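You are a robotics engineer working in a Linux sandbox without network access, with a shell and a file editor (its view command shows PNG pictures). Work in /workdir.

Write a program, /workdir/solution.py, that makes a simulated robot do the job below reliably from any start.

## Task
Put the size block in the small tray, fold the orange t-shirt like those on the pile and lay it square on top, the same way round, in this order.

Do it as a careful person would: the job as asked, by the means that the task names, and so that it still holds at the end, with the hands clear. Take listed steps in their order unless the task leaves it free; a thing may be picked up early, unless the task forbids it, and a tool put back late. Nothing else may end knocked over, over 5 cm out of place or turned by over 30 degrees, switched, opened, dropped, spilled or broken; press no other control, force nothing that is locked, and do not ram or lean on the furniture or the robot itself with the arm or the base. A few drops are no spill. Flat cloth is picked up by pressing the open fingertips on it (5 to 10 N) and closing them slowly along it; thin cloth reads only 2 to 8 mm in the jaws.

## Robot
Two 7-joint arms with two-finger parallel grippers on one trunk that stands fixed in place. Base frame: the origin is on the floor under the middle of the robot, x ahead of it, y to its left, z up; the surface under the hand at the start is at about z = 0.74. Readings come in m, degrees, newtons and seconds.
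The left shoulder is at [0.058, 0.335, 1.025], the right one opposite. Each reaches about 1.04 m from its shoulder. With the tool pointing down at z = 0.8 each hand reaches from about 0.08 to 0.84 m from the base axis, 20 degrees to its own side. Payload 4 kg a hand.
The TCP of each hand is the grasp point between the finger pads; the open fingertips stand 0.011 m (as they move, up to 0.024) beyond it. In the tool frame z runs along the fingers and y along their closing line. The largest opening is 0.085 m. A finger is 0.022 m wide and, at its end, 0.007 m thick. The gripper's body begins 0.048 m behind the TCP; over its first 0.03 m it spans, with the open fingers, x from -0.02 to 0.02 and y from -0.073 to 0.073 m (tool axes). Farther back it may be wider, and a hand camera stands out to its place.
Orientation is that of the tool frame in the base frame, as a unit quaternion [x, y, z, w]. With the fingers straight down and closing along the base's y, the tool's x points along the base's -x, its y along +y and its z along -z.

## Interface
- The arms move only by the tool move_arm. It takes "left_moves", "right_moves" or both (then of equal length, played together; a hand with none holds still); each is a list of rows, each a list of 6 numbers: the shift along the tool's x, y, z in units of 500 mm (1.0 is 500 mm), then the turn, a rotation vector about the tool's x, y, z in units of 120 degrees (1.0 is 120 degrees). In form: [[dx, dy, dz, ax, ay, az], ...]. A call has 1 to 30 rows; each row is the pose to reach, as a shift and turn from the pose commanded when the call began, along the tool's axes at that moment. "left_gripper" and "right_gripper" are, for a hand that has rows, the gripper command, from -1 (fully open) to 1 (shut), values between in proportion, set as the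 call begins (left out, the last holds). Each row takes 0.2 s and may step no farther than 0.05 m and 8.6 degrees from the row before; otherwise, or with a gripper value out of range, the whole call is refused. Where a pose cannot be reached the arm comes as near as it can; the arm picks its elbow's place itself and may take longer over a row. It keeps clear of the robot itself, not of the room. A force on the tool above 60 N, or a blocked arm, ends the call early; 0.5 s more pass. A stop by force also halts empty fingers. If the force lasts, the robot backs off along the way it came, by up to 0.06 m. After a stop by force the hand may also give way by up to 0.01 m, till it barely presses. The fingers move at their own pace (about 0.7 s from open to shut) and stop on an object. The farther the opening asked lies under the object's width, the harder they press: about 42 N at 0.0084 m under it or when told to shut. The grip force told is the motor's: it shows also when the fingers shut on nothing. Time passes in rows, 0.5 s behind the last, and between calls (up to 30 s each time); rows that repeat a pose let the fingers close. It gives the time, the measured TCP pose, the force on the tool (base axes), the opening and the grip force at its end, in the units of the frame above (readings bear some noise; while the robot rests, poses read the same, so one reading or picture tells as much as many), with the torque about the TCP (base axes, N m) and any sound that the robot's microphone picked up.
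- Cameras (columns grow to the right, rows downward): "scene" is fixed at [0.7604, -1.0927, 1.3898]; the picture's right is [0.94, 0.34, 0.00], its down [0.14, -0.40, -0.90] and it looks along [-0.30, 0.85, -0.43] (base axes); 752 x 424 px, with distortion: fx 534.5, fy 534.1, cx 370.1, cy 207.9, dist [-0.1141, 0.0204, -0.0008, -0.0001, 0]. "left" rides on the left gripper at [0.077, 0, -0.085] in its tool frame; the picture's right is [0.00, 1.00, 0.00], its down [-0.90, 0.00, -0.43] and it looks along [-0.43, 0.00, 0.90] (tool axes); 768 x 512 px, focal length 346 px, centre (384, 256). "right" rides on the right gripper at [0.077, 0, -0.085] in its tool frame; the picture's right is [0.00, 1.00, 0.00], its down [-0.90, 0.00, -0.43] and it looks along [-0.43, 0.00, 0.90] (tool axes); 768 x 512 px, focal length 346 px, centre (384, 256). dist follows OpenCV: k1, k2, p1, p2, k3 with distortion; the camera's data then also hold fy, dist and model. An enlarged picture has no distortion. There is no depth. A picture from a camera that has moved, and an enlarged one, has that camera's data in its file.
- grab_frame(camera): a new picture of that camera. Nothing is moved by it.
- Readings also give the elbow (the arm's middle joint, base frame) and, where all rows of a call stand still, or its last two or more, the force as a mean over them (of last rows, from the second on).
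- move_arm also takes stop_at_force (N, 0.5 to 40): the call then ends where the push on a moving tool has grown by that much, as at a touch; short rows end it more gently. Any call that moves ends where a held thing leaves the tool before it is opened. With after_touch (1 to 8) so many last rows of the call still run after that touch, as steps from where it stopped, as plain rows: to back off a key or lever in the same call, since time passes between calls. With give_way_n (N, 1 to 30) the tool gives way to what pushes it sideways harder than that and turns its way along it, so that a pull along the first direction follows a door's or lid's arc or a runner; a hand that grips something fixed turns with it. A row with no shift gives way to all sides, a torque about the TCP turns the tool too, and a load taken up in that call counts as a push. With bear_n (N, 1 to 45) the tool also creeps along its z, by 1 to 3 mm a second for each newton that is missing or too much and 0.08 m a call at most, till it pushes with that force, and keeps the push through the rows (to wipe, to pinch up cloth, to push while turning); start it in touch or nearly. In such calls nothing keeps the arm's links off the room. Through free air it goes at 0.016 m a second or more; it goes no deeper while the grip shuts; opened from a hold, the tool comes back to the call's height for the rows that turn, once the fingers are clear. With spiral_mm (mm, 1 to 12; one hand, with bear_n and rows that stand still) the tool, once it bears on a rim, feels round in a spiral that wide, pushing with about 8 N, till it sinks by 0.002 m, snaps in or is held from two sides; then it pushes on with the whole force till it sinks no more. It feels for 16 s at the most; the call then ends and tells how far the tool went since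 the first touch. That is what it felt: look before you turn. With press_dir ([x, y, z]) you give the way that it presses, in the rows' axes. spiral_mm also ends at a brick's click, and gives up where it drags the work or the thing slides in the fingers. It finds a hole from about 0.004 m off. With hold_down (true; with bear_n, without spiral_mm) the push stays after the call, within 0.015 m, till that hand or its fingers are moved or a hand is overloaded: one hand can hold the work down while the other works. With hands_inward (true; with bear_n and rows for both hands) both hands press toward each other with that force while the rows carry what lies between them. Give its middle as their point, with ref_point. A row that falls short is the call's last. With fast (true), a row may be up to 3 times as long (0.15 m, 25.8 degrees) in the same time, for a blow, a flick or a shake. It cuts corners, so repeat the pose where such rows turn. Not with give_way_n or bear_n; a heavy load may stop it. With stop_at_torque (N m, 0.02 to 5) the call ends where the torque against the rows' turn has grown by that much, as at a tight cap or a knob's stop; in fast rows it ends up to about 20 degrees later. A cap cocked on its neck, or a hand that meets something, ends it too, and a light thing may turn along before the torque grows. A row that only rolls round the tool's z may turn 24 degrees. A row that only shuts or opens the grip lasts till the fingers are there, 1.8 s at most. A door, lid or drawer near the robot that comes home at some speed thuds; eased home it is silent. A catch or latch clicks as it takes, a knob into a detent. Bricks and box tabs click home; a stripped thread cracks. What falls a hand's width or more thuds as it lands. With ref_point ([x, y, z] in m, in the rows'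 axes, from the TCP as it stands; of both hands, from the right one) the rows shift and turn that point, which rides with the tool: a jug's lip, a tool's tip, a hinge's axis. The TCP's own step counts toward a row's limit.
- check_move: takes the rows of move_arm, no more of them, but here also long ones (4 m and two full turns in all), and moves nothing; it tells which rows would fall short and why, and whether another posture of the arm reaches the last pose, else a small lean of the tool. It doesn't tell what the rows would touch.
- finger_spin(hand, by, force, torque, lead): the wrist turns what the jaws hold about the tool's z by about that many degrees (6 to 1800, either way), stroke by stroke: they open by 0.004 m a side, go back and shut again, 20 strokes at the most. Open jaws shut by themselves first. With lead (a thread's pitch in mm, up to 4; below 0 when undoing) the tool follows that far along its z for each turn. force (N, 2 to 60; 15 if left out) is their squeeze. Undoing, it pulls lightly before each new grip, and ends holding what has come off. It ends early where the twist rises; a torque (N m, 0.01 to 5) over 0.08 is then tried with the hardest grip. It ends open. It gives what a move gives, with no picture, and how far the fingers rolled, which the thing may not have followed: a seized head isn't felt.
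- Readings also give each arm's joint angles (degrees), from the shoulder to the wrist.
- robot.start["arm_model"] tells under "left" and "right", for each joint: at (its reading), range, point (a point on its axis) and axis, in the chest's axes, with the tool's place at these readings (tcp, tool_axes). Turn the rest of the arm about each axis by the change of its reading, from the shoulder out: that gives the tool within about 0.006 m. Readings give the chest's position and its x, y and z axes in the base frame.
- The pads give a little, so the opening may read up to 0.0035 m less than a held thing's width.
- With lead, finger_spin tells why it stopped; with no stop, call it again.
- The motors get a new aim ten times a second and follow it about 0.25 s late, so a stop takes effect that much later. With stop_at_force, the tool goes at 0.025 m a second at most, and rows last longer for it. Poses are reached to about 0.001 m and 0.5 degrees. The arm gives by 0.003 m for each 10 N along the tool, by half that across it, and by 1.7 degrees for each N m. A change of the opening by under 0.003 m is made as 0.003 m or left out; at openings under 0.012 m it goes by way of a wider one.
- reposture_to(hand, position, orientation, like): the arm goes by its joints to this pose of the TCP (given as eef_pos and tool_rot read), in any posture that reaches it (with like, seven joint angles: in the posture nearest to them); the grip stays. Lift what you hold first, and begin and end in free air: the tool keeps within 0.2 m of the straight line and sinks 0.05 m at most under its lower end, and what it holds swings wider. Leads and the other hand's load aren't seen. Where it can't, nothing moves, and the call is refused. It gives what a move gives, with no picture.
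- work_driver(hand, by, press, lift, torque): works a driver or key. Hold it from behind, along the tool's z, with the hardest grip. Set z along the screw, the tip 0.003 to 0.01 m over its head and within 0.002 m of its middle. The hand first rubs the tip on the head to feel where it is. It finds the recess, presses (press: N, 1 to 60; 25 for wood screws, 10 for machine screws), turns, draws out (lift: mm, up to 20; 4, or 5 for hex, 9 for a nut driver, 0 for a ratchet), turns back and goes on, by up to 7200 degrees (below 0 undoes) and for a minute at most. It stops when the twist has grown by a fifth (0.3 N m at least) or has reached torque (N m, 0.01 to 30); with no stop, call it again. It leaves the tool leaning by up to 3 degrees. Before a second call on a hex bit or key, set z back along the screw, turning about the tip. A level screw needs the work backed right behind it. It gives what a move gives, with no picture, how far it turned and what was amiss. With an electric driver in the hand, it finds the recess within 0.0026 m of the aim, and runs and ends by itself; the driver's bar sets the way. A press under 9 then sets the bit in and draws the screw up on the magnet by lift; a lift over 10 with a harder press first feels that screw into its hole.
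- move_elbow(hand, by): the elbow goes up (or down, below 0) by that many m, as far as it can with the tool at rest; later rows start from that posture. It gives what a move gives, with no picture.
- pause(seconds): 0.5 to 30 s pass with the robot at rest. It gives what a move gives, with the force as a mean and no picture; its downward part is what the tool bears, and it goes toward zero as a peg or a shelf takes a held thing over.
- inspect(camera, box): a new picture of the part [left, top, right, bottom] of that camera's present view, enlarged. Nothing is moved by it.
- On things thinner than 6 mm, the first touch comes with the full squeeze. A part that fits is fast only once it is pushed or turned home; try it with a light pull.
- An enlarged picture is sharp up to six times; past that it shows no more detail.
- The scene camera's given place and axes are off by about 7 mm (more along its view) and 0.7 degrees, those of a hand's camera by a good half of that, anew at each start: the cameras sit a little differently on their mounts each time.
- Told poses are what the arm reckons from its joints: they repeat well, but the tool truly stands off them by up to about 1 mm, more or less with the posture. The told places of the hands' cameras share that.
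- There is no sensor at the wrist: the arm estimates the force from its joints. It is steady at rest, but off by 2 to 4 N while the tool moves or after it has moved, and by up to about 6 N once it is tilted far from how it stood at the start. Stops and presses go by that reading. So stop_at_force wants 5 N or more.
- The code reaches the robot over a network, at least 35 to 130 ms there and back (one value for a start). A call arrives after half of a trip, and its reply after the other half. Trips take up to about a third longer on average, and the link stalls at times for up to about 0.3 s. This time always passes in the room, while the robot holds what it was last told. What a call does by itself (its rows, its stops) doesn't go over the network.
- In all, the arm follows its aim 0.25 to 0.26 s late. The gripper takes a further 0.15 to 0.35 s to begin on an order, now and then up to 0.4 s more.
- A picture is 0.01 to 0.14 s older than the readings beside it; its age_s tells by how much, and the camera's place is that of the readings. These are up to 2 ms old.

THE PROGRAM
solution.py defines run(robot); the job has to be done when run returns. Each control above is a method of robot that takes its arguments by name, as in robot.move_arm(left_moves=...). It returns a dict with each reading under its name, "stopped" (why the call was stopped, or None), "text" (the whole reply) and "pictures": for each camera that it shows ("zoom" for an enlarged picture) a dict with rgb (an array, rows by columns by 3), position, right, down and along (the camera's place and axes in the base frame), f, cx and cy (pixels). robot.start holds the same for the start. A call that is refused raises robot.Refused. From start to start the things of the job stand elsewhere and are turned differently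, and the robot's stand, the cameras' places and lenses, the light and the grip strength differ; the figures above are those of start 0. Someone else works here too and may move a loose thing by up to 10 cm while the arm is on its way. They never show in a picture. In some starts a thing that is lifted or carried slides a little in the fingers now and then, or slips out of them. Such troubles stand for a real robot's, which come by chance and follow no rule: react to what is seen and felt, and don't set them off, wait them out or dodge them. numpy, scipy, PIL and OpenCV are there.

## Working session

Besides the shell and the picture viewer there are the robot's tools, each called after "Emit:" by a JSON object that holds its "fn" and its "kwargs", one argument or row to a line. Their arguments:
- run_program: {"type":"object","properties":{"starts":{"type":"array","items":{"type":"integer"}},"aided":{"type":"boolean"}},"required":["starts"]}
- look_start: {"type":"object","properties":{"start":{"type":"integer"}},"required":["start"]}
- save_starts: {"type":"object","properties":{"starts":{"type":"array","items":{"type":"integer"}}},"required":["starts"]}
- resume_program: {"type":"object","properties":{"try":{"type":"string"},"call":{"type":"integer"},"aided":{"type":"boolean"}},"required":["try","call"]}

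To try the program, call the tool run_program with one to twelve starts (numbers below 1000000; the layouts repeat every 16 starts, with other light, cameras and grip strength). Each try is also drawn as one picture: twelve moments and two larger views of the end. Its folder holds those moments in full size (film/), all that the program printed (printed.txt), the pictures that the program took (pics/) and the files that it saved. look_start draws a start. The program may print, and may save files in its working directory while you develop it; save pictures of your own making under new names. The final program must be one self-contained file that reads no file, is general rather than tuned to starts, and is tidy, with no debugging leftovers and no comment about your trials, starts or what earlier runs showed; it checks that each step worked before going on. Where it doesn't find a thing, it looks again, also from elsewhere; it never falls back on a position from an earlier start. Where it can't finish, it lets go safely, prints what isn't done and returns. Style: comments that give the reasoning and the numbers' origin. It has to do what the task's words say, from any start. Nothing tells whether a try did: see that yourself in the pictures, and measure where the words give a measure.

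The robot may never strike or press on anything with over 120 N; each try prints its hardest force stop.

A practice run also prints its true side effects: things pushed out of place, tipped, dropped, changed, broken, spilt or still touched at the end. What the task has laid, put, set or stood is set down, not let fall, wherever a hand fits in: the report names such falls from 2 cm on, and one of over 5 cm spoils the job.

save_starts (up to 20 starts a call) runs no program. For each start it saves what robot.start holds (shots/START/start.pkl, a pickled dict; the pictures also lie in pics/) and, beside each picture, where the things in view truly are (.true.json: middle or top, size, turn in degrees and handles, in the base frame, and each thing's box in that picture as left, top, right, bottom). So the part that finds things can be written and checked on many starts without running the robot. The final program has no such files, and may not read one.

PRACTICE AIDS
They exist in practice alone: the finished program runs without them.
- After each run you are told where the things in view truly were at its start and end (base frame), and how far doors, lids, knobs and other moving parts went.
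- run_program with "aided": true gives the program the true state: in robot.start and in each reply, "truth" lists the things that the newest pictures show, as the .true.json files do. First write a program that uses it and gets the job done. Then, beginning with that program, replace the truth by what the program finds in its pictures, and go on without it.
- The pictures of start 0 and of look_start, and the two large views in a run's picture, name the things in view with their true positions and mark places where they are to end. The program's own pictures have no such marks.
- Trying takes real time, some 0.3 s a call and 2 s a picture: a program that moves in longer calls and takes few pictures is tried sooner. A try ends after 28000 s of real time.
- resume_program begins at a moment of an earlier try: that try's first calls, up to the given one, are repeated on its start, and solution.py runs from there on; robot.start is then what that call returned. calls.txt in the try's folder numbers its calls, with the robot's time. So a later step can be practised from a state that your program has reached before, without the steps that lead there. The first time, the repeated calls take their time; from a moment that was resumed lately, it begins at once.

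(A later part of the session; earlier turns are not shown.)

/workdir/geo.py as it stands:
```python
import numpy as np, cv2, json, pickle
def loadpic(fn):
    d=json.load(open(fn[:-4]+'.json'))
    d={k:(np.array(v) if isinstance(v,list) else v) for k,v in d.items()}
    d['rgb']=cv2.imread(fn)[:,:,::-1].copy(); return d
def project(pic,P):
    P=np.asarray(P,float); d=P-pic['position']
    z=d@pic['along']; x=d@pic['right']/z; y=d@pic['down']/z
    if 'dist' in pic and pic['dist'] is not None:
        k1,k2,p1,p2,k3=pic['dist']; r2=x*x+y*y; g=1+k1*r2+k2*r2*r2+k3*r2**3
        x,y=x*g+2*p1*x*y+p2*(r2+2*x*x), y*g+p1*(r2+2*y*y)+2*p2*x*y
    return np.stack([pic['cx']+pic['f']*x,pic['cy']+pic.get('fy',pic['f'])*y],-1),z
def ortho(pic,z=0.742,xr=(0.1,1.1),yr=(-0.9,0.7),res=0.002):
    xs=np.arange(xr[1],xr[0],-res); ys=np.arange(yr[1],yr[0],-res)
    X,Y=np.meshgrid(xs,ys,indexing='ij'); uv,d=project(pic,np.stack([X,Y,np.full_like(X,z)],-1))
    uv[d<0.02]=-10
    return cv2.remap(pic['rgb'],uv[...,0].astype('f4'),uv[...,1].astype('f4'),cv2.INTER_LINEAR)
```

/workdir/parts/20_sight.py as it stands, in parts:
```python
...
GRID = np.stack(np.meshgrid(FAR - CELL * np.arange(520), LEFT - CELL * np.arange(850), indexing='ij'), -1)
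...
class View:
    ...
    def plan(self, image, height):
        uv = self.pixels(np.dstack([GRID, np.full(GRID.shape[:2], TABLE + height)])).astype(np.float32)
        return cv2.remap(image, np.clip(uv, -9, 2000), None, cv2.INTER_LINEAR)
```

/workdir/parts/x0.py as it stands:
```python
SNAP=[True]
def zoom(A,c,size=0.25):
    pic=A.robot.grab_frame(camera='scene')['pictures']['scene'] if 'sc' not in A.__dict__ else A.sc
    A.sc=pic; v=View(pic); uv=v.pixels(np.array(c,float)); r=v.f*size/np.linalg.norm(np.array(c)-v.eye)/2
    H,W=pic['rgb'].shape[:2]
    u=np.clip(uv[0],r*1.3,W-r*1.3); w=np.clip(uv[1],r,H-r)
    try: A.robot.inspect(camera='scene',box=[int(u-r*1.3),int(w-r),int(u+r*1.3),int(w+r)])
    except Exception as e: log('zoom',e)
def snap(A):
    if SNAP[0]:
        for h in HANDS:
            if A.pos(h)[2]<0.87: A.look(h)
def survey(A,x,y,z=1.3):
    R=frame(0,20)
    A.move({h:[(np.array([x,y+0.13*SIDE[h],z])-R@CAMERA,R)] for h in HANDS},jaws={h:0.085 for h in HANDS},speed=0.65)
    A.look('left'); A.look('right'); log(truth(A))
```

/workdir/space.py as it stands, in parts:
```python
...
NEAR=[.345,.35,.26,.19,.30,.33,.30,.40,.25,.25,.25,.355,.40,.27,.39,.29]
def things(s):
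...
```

View /workdir/v/a.png

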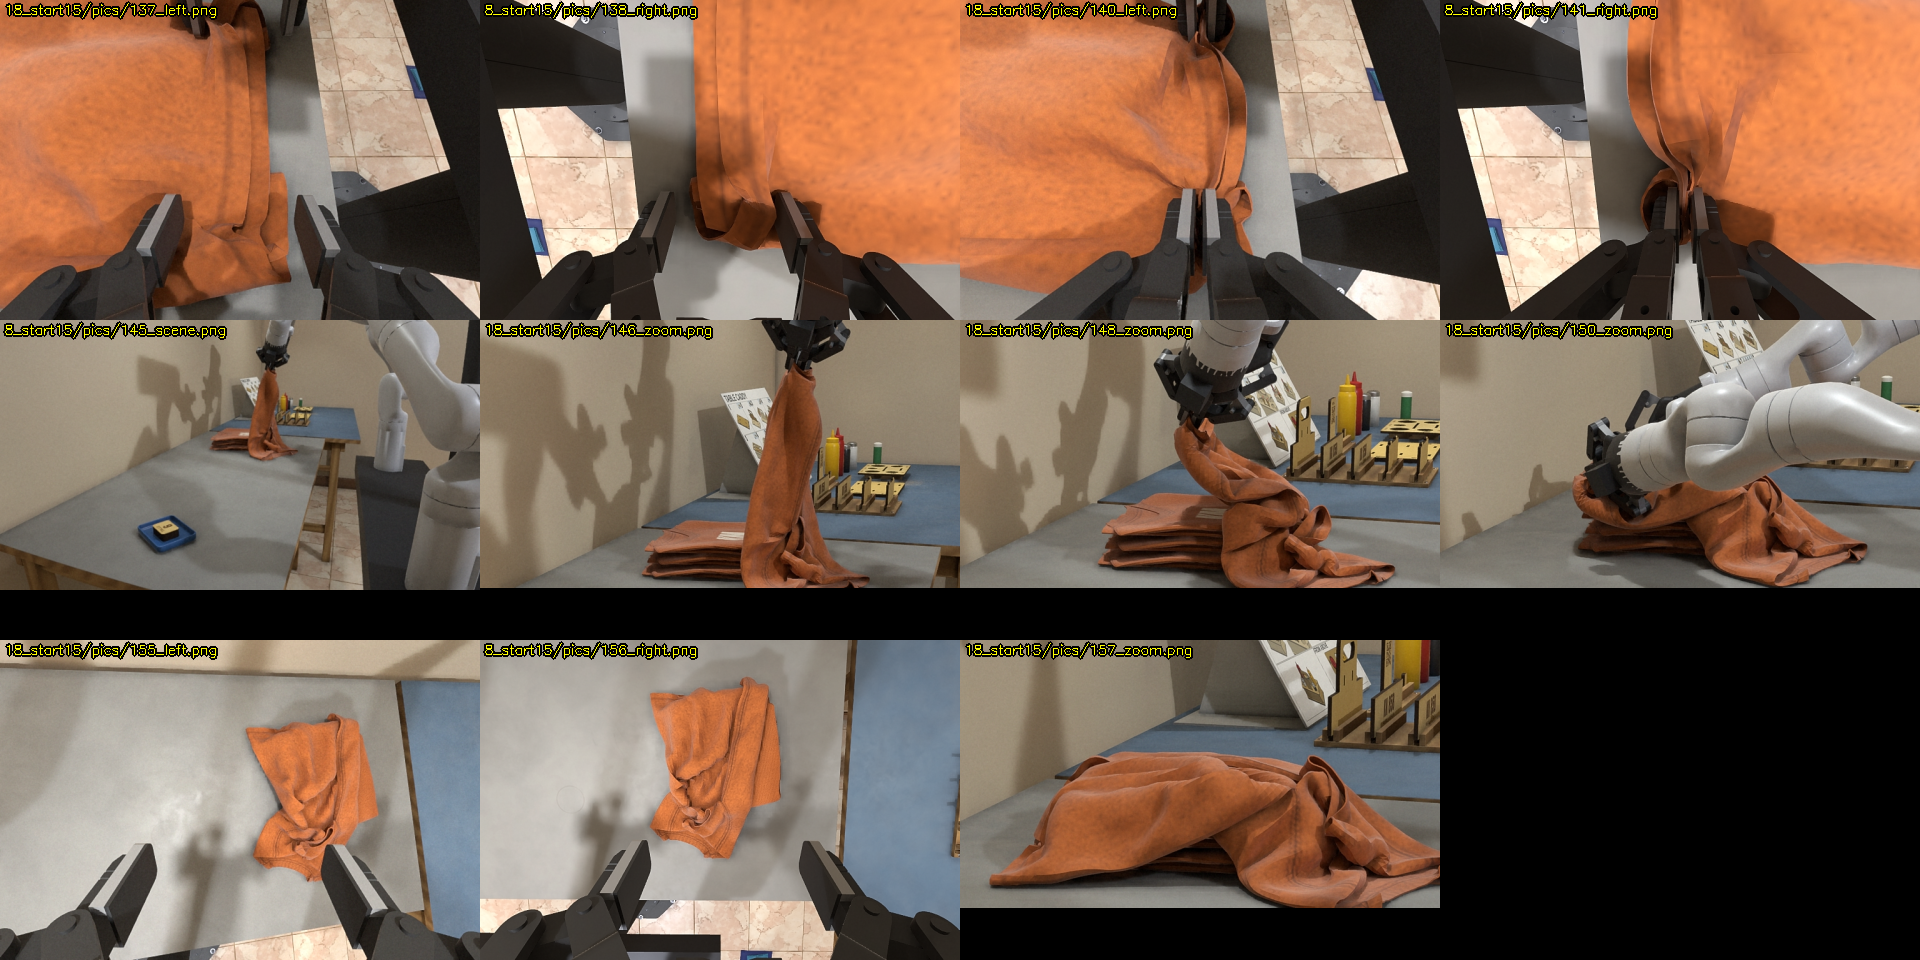

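```bash
cd /workdir; cat > t2.py <<'E'
exec(open('parts/10_motion.py').read()+open('parts/20_sight.py').read())
from geo import loadpic
from space import things,NEAR,rect
import glob
for s in range(16):
    T=things(s); out=[]
    for f in sorted(glob.glob(f'runs/006_start{s}/pics/00[23467]_*.png'))[:2] or sorted(glob.glob(f'shots/{s}/pics/*[tt].png')):
        v=View(loadpic(f)); im=cv2.blur(v.rgb,(3,3)); im[290:]=0
        P=v.plan(im,0.0); ok=P.sum(2)>20
        tab=ok&(GRID[...,0]>NEAR[s]+0.02)&(GRID[...,0]<NEAR[s]+0.58)&(GRID[...,1]<T['small tray']['centre'][1]+0.05)&(GRID[...,1]>T['size block']['centre'][1])
        c=P[tab]; sat=(c[:,0]-c[:,2])/(c[:,0]+c[:,2]+1); 
        g=c[np.abs(sat)<0.25]; o=c[sat>0.35]
        st=lambda c:np.round(np.percentile((c[:,0]-c[:,2])/(c[:,0]+c[:,2]+1),[3,50,97]),2).tolist()+np.round(np.percentile((c[:,0]-c[:,1])/(c[:,0]+c[:,1]+1),[3,50,97]),2).tolist()+[int(np.median(c[:,1]))] if len(c)>50 else None
        print(s,f[-9:-4],st(g),st(o))
E
python t2.py 2>&1 | tr -d ',' | cut -c1-130
```

```text
0 _left [-0.02 0.0 0.03 -0.02 -0.01 0.0 129] [0.37 0.48 0.64 0.22 0.26 0.34 92]
0 right [0.03 0.04 0.08 -0.0 0.01 0.02 114] [0.41 0.54 0.57 0.23 0.29 0.3 82]
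1 _left [0.05 0.07 0.08 0.02 0.03 0.03 103] [0.4 0.55 0.77 0.24 0.3 0.41 71]
1 right [0.08 0.1 0.13 0.03 0.04 0.06 120] [0.4 0.58 0.62 0.24 0.32 0.34 77]
2 _left [0.04 0.06 0.08 0.01 0.02 0.03 132] [0.41 0.53 0.74 0.24 0.29 0.4 92]
2 right [0.05 0.07 0.09 0.02 0.03 0.04 115] [0.39 0.56 0.59 0.24 0.3 0.33 79]
3 _left [-0.2 0.08 0.09 -0.1 0.02 0.03 137] None
3 right [0.04 0.06 0.16 0.0 0.01 0.05 120] [0.43 0.56 0.74 0.24 0.3 0.38 73]
4 _left [0.06 0.08 0.1 0.02 0.03 0.04 109] [0.41 0.55 0.77 0.25 0.3 0.41 75]
4 right [0.05 0.06 0.09 0.02 0.03 0.04 116] [0.4 0.55 0.58 0.24 0.3 0.32 80]
5 _left [0.04 0.06 0.07 0.01 0.02 0.02 137] None
5 right [0.07 0.08 0.11 0.03 0.03 0.05 128] [0.4 0.56 0.72 0.24 0.31 0.38 83]
6 _left [0.04 0.06 0.09 -0.0 0.01 0.02 139] [0.39 0.52 0.76 0.22 0.27 0.39 97]
6 right [0.03 0.05 0.08 -0.01 -0.0 0.01 157] [0.39 0.53 0.55 0.21 0.26 0.28 111]
7 _left [-0.2 0.07 0.08 -0.09 0.02 0.03 110] [0.4 0.56 0.6 0.23 0.3 0.32 78]
7 right [0.08 0.1 0.12 0.02 0.03 0.04 96] [0.43 0.59 0.67 0.24 0.31 0.35 62]
8 _left [-0.0 0.01 0.08 -0.02 -0.01 0.01 111] [0.37 0.5 0.56 0.21 0.27 0.29 78]
8 right [0.01 0.02 0.08 -0.01 -0.0 0.03 119] [0.37 0.53 0.57 0.22 0.28 0.31 73]
9 _left [0.03 0.04 0.06 -0.0 0.0 0.01 141] None
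9 right [0.01 0.03 0.19 -0.01 0.0 0.06 136] [0.4 0.52 0.72 0.23 0.27 0.38 90]
10 _left [-0.0 0.01 0.06 -0.02 -0.01 0.02 144] [0.36 0.5 0.55 0.21 0.26 0.29 103]
10 right [-0.01 -0.0 0.04 -0.02 -0.01 0.01 151] [0.37 0.5 0.54 0.21 0.26 0.29 107]
11 _left [0.06 0.08 0.16 0.02 0.03 0.07 136] [0.38 0.56 0.74 0.22 0.3 0.44 93]
11 right [0.06 0.1 0.14 0.03 0.04 0.07 143] [0.42 0.56 0.63 0.25 0.31 0.35 103]
12 _left [0.02 0.04 0.06 -0.0 0.0 0.01 114] [0.4 0.52 0.78 0.23 0.28 0.4 77]
12 right [0.07 0.08 0.12 0.02 0.03 0.05 129] [0.41 0.56 0.58 0.24 0.3 0.32 92]
13 _left [0.03 0.05 0.12 0.0 0.01 0.04 97] [0.39 0.54 0.61 0.23 0.29 0.33 69]
13 right [0.05 0.06 0.1 0.01 0.02 0.04 106] [0.41 0.55 0.61 0.25 0.3 0.33 78]
14 _left [0.01 0.03 0.05 -0.01 0.0 0.01 111] None
14 right [0.01 0.03 0.1 -0.0 0.0 0.05 134] [0.41 0.51 0.6 0.24 0.27 0.32 93]
15 _left [0.02 0.03 0.15 0.0 0.01 0.06 139] [0.37 0.5 0.57 0.22 0.28 0.31 100]
15 right [0.03 0.04 0.06 0.01 0.02 0.03 124] [0.38 0.52 0.57 0.23 0.29 0.31 92]
```

```bash
cd /workdir && ls && cat mk.sh && cat parts/00_trace.py parts/10_motion.py
```

```text
__pycache__
base.py
exp.py
geo.py
ik.py
lastrun.sh
mk.sh
mont.py
ort.py
parts
pics
runs
shots
show.py
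solution.py
space.py
start0
t1.py
t2.py
v
cat parts/00_trace.py parts/10_motion.py parts/20_sight.py parts/30_hands.py parts/x0.py parts/${1:-x1}.py > solution.py; python -m py_compile solution.py
import time as _time, sys as _sys
_T0=_time.time(); _LOG=[]
def log(*a):
    if not _LOG: _LOG.append(open('log.txt','w'))
    print(*a,file=_LOG[0],flush=True)
def trace(A,tag):
    s=A.state
    extra=[l for l in s['text'].split('\n') if 'short' in l or 'sound' in l or 'heard' in l or 'left the' in l]
    log('   %5.1f w%4.0f %s'%(s['clock'],_time.time()-_T0,tag),s['stopped'] or '',*['%s %s F%s w%.4f'%(h[0],[round(x,3) for x in s[h+'_eef_pos']],s[h+'_force'][2],s[h+'_width']) for h in ('left','right')],*extra)
def truth(A,name='orange t-shirt'):
    for t in A.state.get('truth',[]):
        if t['name']==name: return t
import cv2
import numpy as np
from scipy import ndimage, optimize
from scipy.spatial.transform import Rotation

HANDS = ('left', 'right')
SIDE = {'left': 1.0, 'right': -1.0}
OTHER = {'left': 'right', 'right': 'left'}
UP = np.array([0.0, 0.0, 1.0])
TABLE = 0.74
SHOULDER = {h: np.array([0.058, 0.335 * SIDE[h], 1.025]) for h in HANDS}
UPPER_ARM, FOREARM, WRIST = 0.421, 0.3145, 0.3095
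REACH = 0.705
CAMERA = np.array([0.077, 0.0, -0.085])
POSTURE = [-11, 13, -56, 68, 24, 89, -40]


class Trouble(Exception):
    """A step that cannot be done."""


def unit(v):
    return np.asarray(v, float) / max(np.linalg.norm(v), 1e-9)


def way(angle):
    return np.array([np.cos(np.radians(angle)), np.sin(np.radians(angle))])


def bearing(v):
    return float(np.degrees(np.arctan2(v[1], v[0])))


def wrap(angle, period=360.0):
    return (angle + period / 2) % period - period / 2


def across(v):
    return np.array([-v[1], v[0]])


def at(xy, height):
    return np.array([xy[0], xy[1], TABLE + height])


def frame(head=0.0, lean=0.0):
    return Rotation.from_euler('ZY', [head, -lean], degrees=True).as_matrix() @ np.diag([1.0, -1.0, -1.0])


def strain(hand, p, R):
    """Above 0 where the wrist would be too far from the shoulder or bent too sharply."""
    arm = p - WRIST * R[:, 2] - SHOULDER[hand]
    span = np.linalg.norm(arm)
    along = arm / span
    lift = unit(UP - along[2] * along)
    sag = np.arccos(np.clip((span ** 2 + FOREARM ** 2 - UPPER_ARM ** 2) / (2 * span * FOREARM), -1, 1))
    forearm = along * np.cos(sag) - lift * np.sin(sag)
    bend = np.arccos(np.clip(forearm @ R[:, 2], -1, 1))
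    return max(span - REACH, 0.3 * (bend - np.radians(100)))


def eased(hand, p, R):
    """R, tipped away from the shoulder as far as the arm needs to get to p."""
    if strain(hand, p, R) <= 0:
        return R
    goal = unit(p - SHOULDER[hand])
    turn = unit(np.cross(R[:, 2], goal)) * np.arccos(np.clip(R[:, 2] @ goal, -1, 1))
    low, high = 0.0, 0.85
    for _ in range(9):
        mid = (low + high) / 2
        low, high = (mid, high) if strain(hand, p, Rotation.from_rotvec(turn * mid).as_matrix() @ R) > 0 else (low, mid)
    return Rotation.from_rotvec(turn * high).as_matrix() @ R


def apart(A, B):
    return np.degrees(np.arccos(np.clip((np.sum(A * B) - 1) / 2, -1, 1)))


def between(a, b, share):
    turn = Rotation.from_matrix(a[1].T @ b[1]).as_rotvec()
    return a[0] + share * (b[0] - a[0]), a[1] @ Rotation.from_rotvec(share * turn).as_matrix()


def rolled(R, axis, angle):
    return Rotation.from_rotvec(np.radians(angle) * np.r_[axis, 0.0]).as_matrix() @ R


class Arms:
    def __init__(self, robot):
        self.robot = robot
        self.state = dict(robot.start)

    def pos(self, hand):
        return np.array(self.state[hand + '_eef_pos'], float)

    def rot(self, hand):
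        return Rotation.from_quat(self.state[hand + '_tool_rot']).as_matrix()

    def width(self, hand):
        return self.state[hand + '_width']

    def play(self, rows, jaws=None, **options):
        for hand, poses in rows.items():
            p0, R0 = self.pos(hand), self.rot(hand)
            options[hand + '_moves'] = [
                np.r_[R0.T @ (p - p0) / 0.5, Rotation.from_matrix(R0.T @ R).as_rotvec(degrees=True) / 120].tolist()
                for p, R in poses]
            if jaws and hand in jaws:
                options[hand + '_gripper'] = float(np.clip(1 - 2 * jaws[hand] / 0.085, -1, 1))
        self.state.update(self.robot.move_arm(**options))
        trace(self, 'move %d rows' % len(poses))
        return not self.state['stopped'] and 'short by' not in self.state['text']

    def move(self, paths, speed=0.5, jaws=None, rest=0, soft=False, **options):
        """paths: {hand: [(p, R), ...]}"""
        now = {h: (self.pos(h), self.rot(h)) for h in paths}
        fine = {h: [now[h]] for h in paths}
        for i in range(len(next(iter(paths.values())))):
            goal = {h: (now[h][0] if paths[h][i][0] is None else np.asarray(paths[h][i][0], float),
                        now[h][1] if paths[h][i][1] is None else paths[h][i][1]) for h in paths}
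            n = 1 + int(max(max(np.linalg.norm(goal[h][0] - now[h][0]) / 0.006, apart(goal[h][1], now[h][1]) / 1.5) for h in paths))
            share = np.arange(1, n + 1)[:, None] / n
            for h in paths:
                turn = Rotation.from_matrix(now[h][1].T @ goal[h][1]).as_rotvec()
                fine[h] += [(p, eased(h, p, R)) for p, R in zip(now[h][0] + share * (goal[h][0] - now[h][0]),
                                                                now[h][1] @ Rotation.from_rotvec(share * turn).as_matrix())]
            now = goal
        fast = speed > 0.22
        step, swing = 0.2 * speed, 20.0 if fast else 6.5
        cost = np.cumsum(np.max([[0.0] + [max(np.linalg.norm(b[0] - a[0]) / step, apart(a[1], b[1]) / swing)
                                          for a, b in zip(f, f[1:])] for f in fine.values()], axis=0))
        n = max(1, int(np.ceil(cost[-1] * (1.5 if soft else 1))))
        share = np.arange(1, n + 1) / n
        if soft:
            share = share - 0.5 * np.sin(2 * np.pi * share) / (2 * np.pi)
        picks = np.interp(np.r_[share, np.ones(rest)] * cost[-1], cost + 1e-9 * np.arange(len(cost)), np.arange(len(cost)))
        rows = {h: [between(f[int(k)], f[min(int(k) + 1, len(f) - 1)], k % 1) for k in picks] for h, f in fine.items()}
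        if fast:
            options['fast'] = True
        for first in range(0, len(picks), 30):
            if not self.play({h: rows[h][first:first + 30] for h in paths}, jaws, **options):
                return False
        return True

    def hold(self, hands, rows=1, jaws=None, **options):
        for hand in hands:
            options[hand + '_moves'] = [[0.0] * 6] * rows
            if jaws is not None:
                options[hand + '_gripper'] = float(np.clip(1 - 2 * jaws / 0.085, -1, 1))
        self.state.update(self.robot.move_arm(**options))
        trace(self, 'hold %s' % jaws)

    def look(self, camera):
        self.state.update(self.robot.grab_frame(camera=camera))
        return self.state['pictures'][camera]
```

```bash
cd /workdir && cat parts/20_sight.py parts/30_hands.py parts/x0.py parts/x1.py
```

```text
CELL = 0.002
FAR, LEFT = 1.12, 0.75
GRID = np.stack(np.meshgrid(FAR - CELL * np.arange(520), LEFT - CELL * np.arange(850), indexing='ij'), -1)


def cells(xy):
    """(column, row) in the table map."""
    xy = np.asarray(xy, float)
    return np.stack([LEFT - xy[..., 1], FAR - xy[..., 0]], -1) / CELL


def metres(cr):
    cr = np.asarray(cr, float)
    return np.stack([FAR - CELL * cr[..., 1], LEFT - CELL * cr[..., 0]], -1)


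def sample(layer, xy):
    c = cells(xy)
    return ndimage.map_coordinates(layer, [c[..., 1], c[..., 0]], order=1, mode='nearest')


def disc(radius):
    n = 2 * int(round(radius / CELL)) + 1
    return cv2.getStructuringElement(cv2.MORPH_ELLIPSE, (n, n))


def grown(mask, by):
    return (cv2.dilate if by > 0 else cv2.erode)(mask.astype(np.uint8), disc(abs(by))) > 0


def filled(polygon):
    return cv2.fillPoly(np.zeros(GRID.shape[:2], np.uint8), [np.round(cells(polygon) * 8).astype(np.int32)], 1, shift=3) > 0


def blobs(mask, least):
    n, labels, stats, _ = cv2.connectedComponentsWithStats(mask.astype(np.uint8))
    order = 1 + np.argsort(-stats[1:, cv2.CC_STAT_AREA])
    return [labels == k for k in order if stats[k, cv2.CC_STAT_AREA] * CELL ** 2 >= least]


def outside(mask):
    """Signed distance to the mask's outline, above 0 outside."""
    m = mask.astype(np.uint8)
    d = cv2.distanceTransform(1 - m, cv2.DIST_L2, 5) - cv2.distanceTransform(m, cv2.DIST_L2, 5)
    return (d - 0.5 * np.sign(d)) * CELL


def outline(mask):
    found = cv2.findContours(mask.astype(np.uint8), cv2.RETR_EXTERNAL, cv2.CHAIN_APPROX_NONE)[0]
    return metres(max(found, key=len)[:, 0])


class View:
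    def __init__(self, picture):
        self.eye = np.array(picture['position'], float)
        self.axes = np.array([picture['right'], picture['down'], picture['along']], float)
        self.f, self.middle = float(picture['f']), np.array([picture['cx'], picture['cy']], float)
        self.rgb = np.asarray(picture['rgb'])[..., :3].astype(np.float32)

    def pixels(self, points):
        local = (points - self.eye) @ self.axes.T
        return self.middle + self.f * local[..., :2] / np.maximum(local[..., 2:], 1e-3)

    def plan(self, image, height):
        uv = self.pixels(np.dstack([GRID, np.full(GRID.shape[:2], TABLE + height)])).astype(np.float32)
        return cv2.remap(image, np.clip(uv, -9, 2000), None, cv2.INTER_LINEAR)


TIPS = 0.024
JAWS = 0.04


def stance(hand, xy, edge, slack=45.0, prefer=None, height=TIPS):
    """(head, lean) for a pinch at xy whose jaws close across an edge of that bearing."""
    prefer = -30.0 * SIDE[hand] if prefer is None else prefer
    best = None
    for off in np.arange(-slack, slack + 1, 7.5):
        for head in (wrap(edge + off), wrap(edge + off + 180)):
            if not -150 <= head * SIDE[hand] <= 100:
                continue
            for lean in range(0, 70, 5):
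                if strain(hand, at(xy, height), frame(head, lean)) <= 0:
                    cost = abs(off) + 0.7 * lean + 0.08 * abs(head - prefer)
                    if best is None or cost < best[0]:
                        best = cost, head, lean
                    break
    if best is None:
        raise Trouble('a place on the table is out of reach')
    return best[1:]


def pinch(arms, grips, jaws=JAWS, thick=0.004, force=7):
    """grips: {hand: (xy, R)}"""
    hands = list(grips)
    arms.move({h: [(at(xy, 0.09), R), (at(xy, TIPS + thick + 0.003), R)] for h, (xy, R) in grips.items()},
              jaws={h: jaws for h in hands})
    press = unit(sum(R.T @ -UP for _, R in grips.values())).tolist()
    arms.hold(hands, rows=5, bear_n=force, press_dir=press)
    snap(arms)
    arms.hold(hands, jaws=0.0, bear_n=force, press_dir=press)
    snap(arms)
    return all(arms.width(h) > 0.001 for h in hands)


def release(arms, hands, jaws=0.025):
    arms.hold(hands, jaws=jaws)
    arms.move({h: [(arms.pos(h) + 0.07 * UP, None)] for h in hands}, speed=0.2)
SNAP=[True]
def zoom(A,c,size=0.25):
    pic=A.robot.grab_frame(camera='scene')['pictures']['scene'] if 'sc' not in A.__dict__ else A.sc
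    A.sc=pic; v=View(pic); uv=v.pixels(np.array(c,float)); r=v.f*size/np.linalg.norm(np.array(c)-v.eye)/2
    H,W=pic['rgb'].shape[:2]
    u=np.clip(uv[0],r*1.3,W-r*1.3); w=np.clip(uv[1],r,H-r)
    try: A.robot.inspect(camera='scene',box=[int(u-r*1.3),int(w-r),int(u+r*1.3),int(w+r)])
    except Exception as e: log('zoom',e)
def snap(A):
    if SNAP[0]:
        for h in HANDS:
            if A.pos(h)[2]<0.87: A.look(h)
def survey(A,x,y,z=1.3):
    R=frame(0,20)
    A.move({h:[(np.array([x,y+0.13*SIDE[h],z])-R@CAMERA,R)] for h in HANDS},jaws={h:0.085 for h in HANDS},speed=0.65)
    A.look('left'); A.look('right'); log(truth(A))
def run(robot):
    A=Arms(robot)
    pts={'left':np.array([0.343+0.016,0.05-0.026]),'right':np.array([0.343+0.016,-0.152+0.024])}
    LEAN={'left':45,'right':10}
    SNAP[0]=True
    pinch(A,{h:(pts[h],frame(-90*SIDE[h],LEAN[h])) for h in HANDS},thick=0.010,jaws=0.06)
    SNAP[0]=False
    c=np.array([0.654,-0.477]); e=way(8); n=across(e); half=0.076
    def both(d,z):
        P={h:at(c+d*e+SIDE[h]*half*n,z) for h in HANDS}
        for roll in range(0,80,3):
            R={h:rolled(frame(8-90*SIDE[h],LEAN[h]),-n,roll) for h in HANDS}
            if all(strain(h,P[h],R[h])<=0.005 for h in HANDS): break
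        log(d,z,roll)
        return {h:(P[h],R[h]) for h in HANDS}
    def path(*ps): return {h:[p[h] for p in ps] for h in HANDS}
    A.move({h:[(at(pts[h]+[0.04,0],0.12),None),(at(pts[h]+[0.13,0],0.24),None),(at(pts[h]+[0.13,0],0.345),None)] for h in HANDS},speed=0.2)
    A.move(path(both(-0.125,0.345)),speed=0.2,soft=True); zoom(A,at(c,0.18),0.45)
    A.move(path(both(-0.12,0.305),both(-0.07,0.26),both(0.0,0.195)),speed=0.15); zoom(A,at(c,0.12),0.35)
    A.move(path(both(0.08,0.115),both(0.098,0.10)),speed=0.15); zoom(A,at(c,0.1),0.35)
    release(A,HANDS,0.04)
    survey(A,0.6,-0.33,1.25)
    zoom(A,at(c,0.06),0.25)
```

```bash
cd /workdir && cat space.py ort.py lastrun.sh mont.py geo.py; cat ik.py | head -120; ls runs shots shots/0 shots/0/pics
```

```text
import numpy as np,json,glob,cv2
NEAR=[.345,.35,.26,.19,.30,.33,.30,.40,.25,.25,.25,.355,.40,.27,.39,.29]
def things(s):
    T={}
    for f in glob.glob(f'/workdir/shots/{s}/pics/*.true.json'):
        d=json.load(open(f))['things']
        for t in d:
            k=t['name']
            if 'centre' not in t: continue
            if k.startswith('folded'):
                if k in T and T[k]['centre'][2]>t['centre'][2]: continue
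            T[k]=t
    if 'folded orange t-shirt' not in T:
        b=T['size block']; y=b['yaw']-8; a=np.radians(y+90); T['folded orange t-shirt']=dict(centre=[b['centre'][0]+0.025*np.cos(a),b['centre'][1]+0.025*np.sin(a),0.792],size=[0.215,0.244,0.021],yaw=y)
    return T
def rect(t):
    a=np.radians(t['yaw']); R=np.array([[np.cos(a),-np.sin(a)],[np.sin(a),np.cos(a)]])
    return np.array(t['centre'][:2])+np.array([[1,1],[1,-1],[-1,-1],[-1,1]])*np.array(t['size'][:2])/2@R.T
H=np.array([(0.06,0),(0.154,0.05),(0.27,0.14),(0.203,0.225),(0.175,0.2),(0.18,0.48)])
SH=np.vstack([H,(H*[-1,1])[::-1]])-[0,0.24]
def dense(P,d=0.015):
    return np.vstack([np.linspace(a,b,max(2,int(np.linalg.norm(b-a)/d)),endpoint=False) for a,b in zip(P,np.roll(P,-1,0))])
if __name__=='__main__':
    from mont import mont
    ims=[]
    res=0.005
    px=lambda P:np.round(np.stack([(0.8-P[...,1])/res,(1.1-P[...,0])/res],-1)).astype(int)
    for s in range(16):
        T=things(s); m=np.full((220,340),255,np.uint8)
        for k in('small tray','folded orange t-shirt'): cv2.fillPoly(m,[px(rect(T[k]))],0)
        D=cv2.distanceTransform(m,cv2.DIST_L2,5)*res-cv2.distanceTransform(255-m,cv2.DIST_L2,5)*res
        im=cv2.cvtColor(m,8)
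        cv2.rectangle(im,tuple(px(np.array([NEAR[s],0.8]))),tuple(px(np.array([NEAR[s]+.62,-0.9]))),(100,100,100))
        out=[]
        for th in range(0,360,30):
            best=(-1,)
            for t in (th-10,th,th+10):
                a=np.radians(t); c=np.array([np.cos(a),np.sin(a)]); l=np.array([-c[1],c[0]])
                P=np.vstack([dense(SH),dense(SH*0.7,0.04),dense(SH*0.4,0.04)]); Q=P[:,:1]*l-P[:,1:]*c
                X,Y=np.meshgrid(np.arange(NEAR[s]+0.2,NEAR[s]+0.42,0.01),np.arange(-0.3,0.2,0.01))
                C=np.stack([X.ravel(),Y.ravel()],-1); W=C[:,None]+Q
                p=px(W); cl=D[p[...,1].clip(0,219),p[...,0].clip(0,339)].min(1)
                cl=np.minimum(cl,np.minimum(W[...,0].min(1)-NEAR[s]+0.03,NEAR[s]+0.62-W[...,0].max(1)))
                i=cl.argmax()
                if cl[i]>best[0]: best=(cl[i],t,C[i],Q)
            out.append(best[0])
            if th in(180,90):
                cv2.polylines(im,[px(best[2]+best[3][:len(dense(SH))])],True,(0,0,255) if th==180 else (255,0,0))
        print(s,' '.join('%4.0f'%(1000*o) for o in out))
        cv2.circle(im,tuple(px(np.array([0.058,0.335]))),3,(0,150,0),-1);cv2.circle(im,tuple(px(np.array([0.058,-0.335]))),3,(0,150,0),-1)
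        ims.append(im)
    mont(ims,'v/a.png',4,440)
import sys,glob
exec(open('/workdir/parts/10_motion.py').read()+open('/workdir/parts/20_sight.py').read())
from geo import loadpic
from mont import mont
def ort(f,x1=0.95,y1=0.35,w=0.8,h=0.7,k=2.0,z=0.004):
    v=View(loadpic(f)); n=1/CELL*k
    X,Y=np.meshgrid(x1-np.arange(int(h*n))/n,y1-np.arange(int(w*n))/n,indexing='ij')
    uv=v.pixels(np.dstack([X,Y,X*0+TABLE+z])).astype('f4')
    o=cv2.remap(v.rgb,np.clip(uv,-9,2000),None,cv2.INTER_CUBIC).clip(0,255).astype(np.uint8)[:,:,::-1].copy()
    for x in np.arange(0,1.2,0.1):
        for y in np.arange(-0.9,0.9,0.1):
            cv2.drawMarker(o,(int(round((y1-y)*n)),int(round((x1-x)*n))),(255,255,255),cv2.MARKER_CROSS,7)
    return o
if __name__=='__main__':
    a=sys.argv; x1,y1,w,h,k=map(float,a[1].split(','))
    mont([ort(f,x1,y1,w,h,k) for f in a[3:]],'/workdir/v/a.png',int(a[2]),labels=[f[5:] for f in a[3:]])
d=${1:-$(ls -d runs/* | tail -1)}; cut -c1-${4:-230} $d/log.txt; python mont.py v/a.png ${2:-4} ${3:-480} $(ls $d/pics/*.png | tail -n +2)
import sys,cv2,numpy as np
def mont(files,out,cols,w=None,labels=None):
    ims=[]
    for i,f in enumerate(files):
        im=cv2.imread(f) if isinstance(f,str) else f.copy()
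        if w: im=cv2.resize(im,(w,int(im.shape[0]*w/im.shape[1])),interpolation=cv2.INTER_AREA)
        lab=labels[i] if labels else (f[-28:] if isinstance(f,str) else str(i))
        cv2.putText(im,lab,(4,14),0,0.45,(0,0,0),3);cv2.putText(im,lab,(4,14),0,0.45,(0,255,255),1)
        ims.append(im)
    H=max(i.shape[0] for i in ims);W=max(i.shape[1] for i in ims)
    rows=(len(ims)+cols-1)//cols
    M=np.zeros((rows*H,cols*W,3),np.uint8)
    for i,im in enumerate(ims):
        M[i//cols*H:i//cols*H+im.shape[0],i%cols*W:i%cols*W+im.shape[1]]=im
    cv2.imwrite(out,M)
if __name__=='__main__':
    mont(sys.argv[4:],sys.argv[1],int(sys.argv[2]),int(sys.argv[3]))
import numpy as np, cv2, json, pickle
def loadpic(fn):
    d=json.load(open(fn[:-4]+'.json'))
    d={k:(np.array(v) if isinstance(v,list) else v) for k,v in d.items()}
    d['rgb']=cv2.imread(fn)[:,:,::-1].copy(); return d
def project(pic,P):
    P=np.asarray(P,float); d=P-pic['position']
    z=d@pic['along']; x=d@pic['right']/z; y=d@pic['down']/z
    if 'dist' in pic and pic['dist'] is not None:
        k1,k2,p1,p2,k3=pic['dist']; r2=x*x+y*y; g=1+k1*r2+k2*r2*r2+k3*r2**3
        x,y=x*g+2*p1*x*y+p2*(r2+2*x*x), y*g+p1*(r2+2*y*y)+2*p2*x*y
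    return np.stack([pic['cx']+pic['f']*x,pic['cy']+pic.get('fy',pic['f'])*y],-1),z
def ortho(pic,z=0.742,xr=(0.1,1.1),yr=(-0.9,0.7),res=0.002):
    xs=np.arange(xr[1],xr[0],-res); ys=np.arange(yr[1],yr[0],-res)
    X,Y=np.meshgrid(xs,ys,indexing='ij'); uv,d=project(pic,np.stack([X,Y,np.full_like(X,z)],-1))
    uv[d<0.02]=-10
    return cv2.remap(pic['rgb'],uv[...,0].astype('f4'),uv[...,1].astype('f4'),cv2.INTER_LINEAR)
import numpy as np,pickle
from scipy.spatial.transform import Rotation as Rot
M=pickle.load(open('/workdir/shots/0/start.pkl','rb'))['arm_model']
CH=np.array([0,0,1.0249])
def fk(h,q):
    m=M[h]; R=np.eye(3); t=np.zeros(3); pts=[];ax=[]
    for i in range(7):
        p=R@np.array(m['point'][i])+t; a=R@np.array(m['axis'][i]); a/=np.linalg.norm(a)
        pts.append(p+CH);ax.append(a)
        D=Rot.from_rotvec(a*np.radians(q[i]-m['at'][i])).as_matrix()
        R=D@R; t=D@(t-p)+p
    return R@np.array(m['tcp'])+t+CH, R@np.array(m['tool_axes']).T, np.array(pts), np.array(ax)
def ik(h,q,p,R,n=60):
    q=np.array(q,float); lim=np.array(M[h]['range'])
    for it in range(n):
        P,Q,pts,ax=fk(h,q)
        e=np.r_[p-P,0.3*Rot.from_matrix(R@Q.T).as_rotvec()]
        if np.linalg.norm(e)<3e-4: break
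        J=np.vstack([np.cross(ax,P-pts).T,0.3*ax.T])
        w=np.ones(7)
        for k in range(3):
            Jw=J*w; dq=np.degrees(w*(Jw.T@np.linalg.solve(Jw@Jw.T+1e-4*np.eye(6),e)))
            bad=((q+dq>lim[:,1])|(q+dq<lim[:,0]))&(w>0)
            if not bad.any(): break
            w[bad]=0
        dq*=min(1,10/np.abs(dq).max()); q=np.clip(q+dq,lim[:,0],lim[:,1])
    return q,np.linalg.norm(e)
def follow(h,q,path,verbose=True):
    for p,R in path:
        P,Q,_,_=fk(h,q); rv=Rot.from_matrix(Q.T@R).as_rotvec(); p=np.array(p,float); worst=0
        for s in np.linspace(0,1,21)[1:]:
            q,e=ik(h,q,P+(p-P)*s,Q@Rot.from_rotvec(rv*s).as_matrix()); worst=max(worst,e)
        if verbose: print(h,np.round(p,2),np.round(q),'err %.3f worst %.3f'%(e,worst),'elbow',np.round(fk(h,q)[2][3],2))
    return q
runs:
002_start1
003_start0
004_start1
004_start2
004_start4
004_start6
005_start0
005_start1
005_start10
005_start12
005_start13
005_start15
005_start2
005_start4
005_start5
005_start6
005_start7
005_start8
006_start0
006_start1
006_start12
006_start14
006_start2
006_start3
006_start4
006_start5
006_start6
006_start7
006_start9
007_start2
008_start15
009_start15
010_start15
011_start15
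012_start15
013_start15
014_start15
015_start15
016_start15
017_start15
018_start15

shots:
0
1
10
11
12
13
14
15
2
3
4
5
6
7
8
9

shots/0:
pics
start.pkl

shots/0/pics:
000_left.json
000_left.png
000_left.true.json
000_right.json
000_right.png
000_right.true.json
000_scene.json
000_scene.png
000_scene.true.json
```

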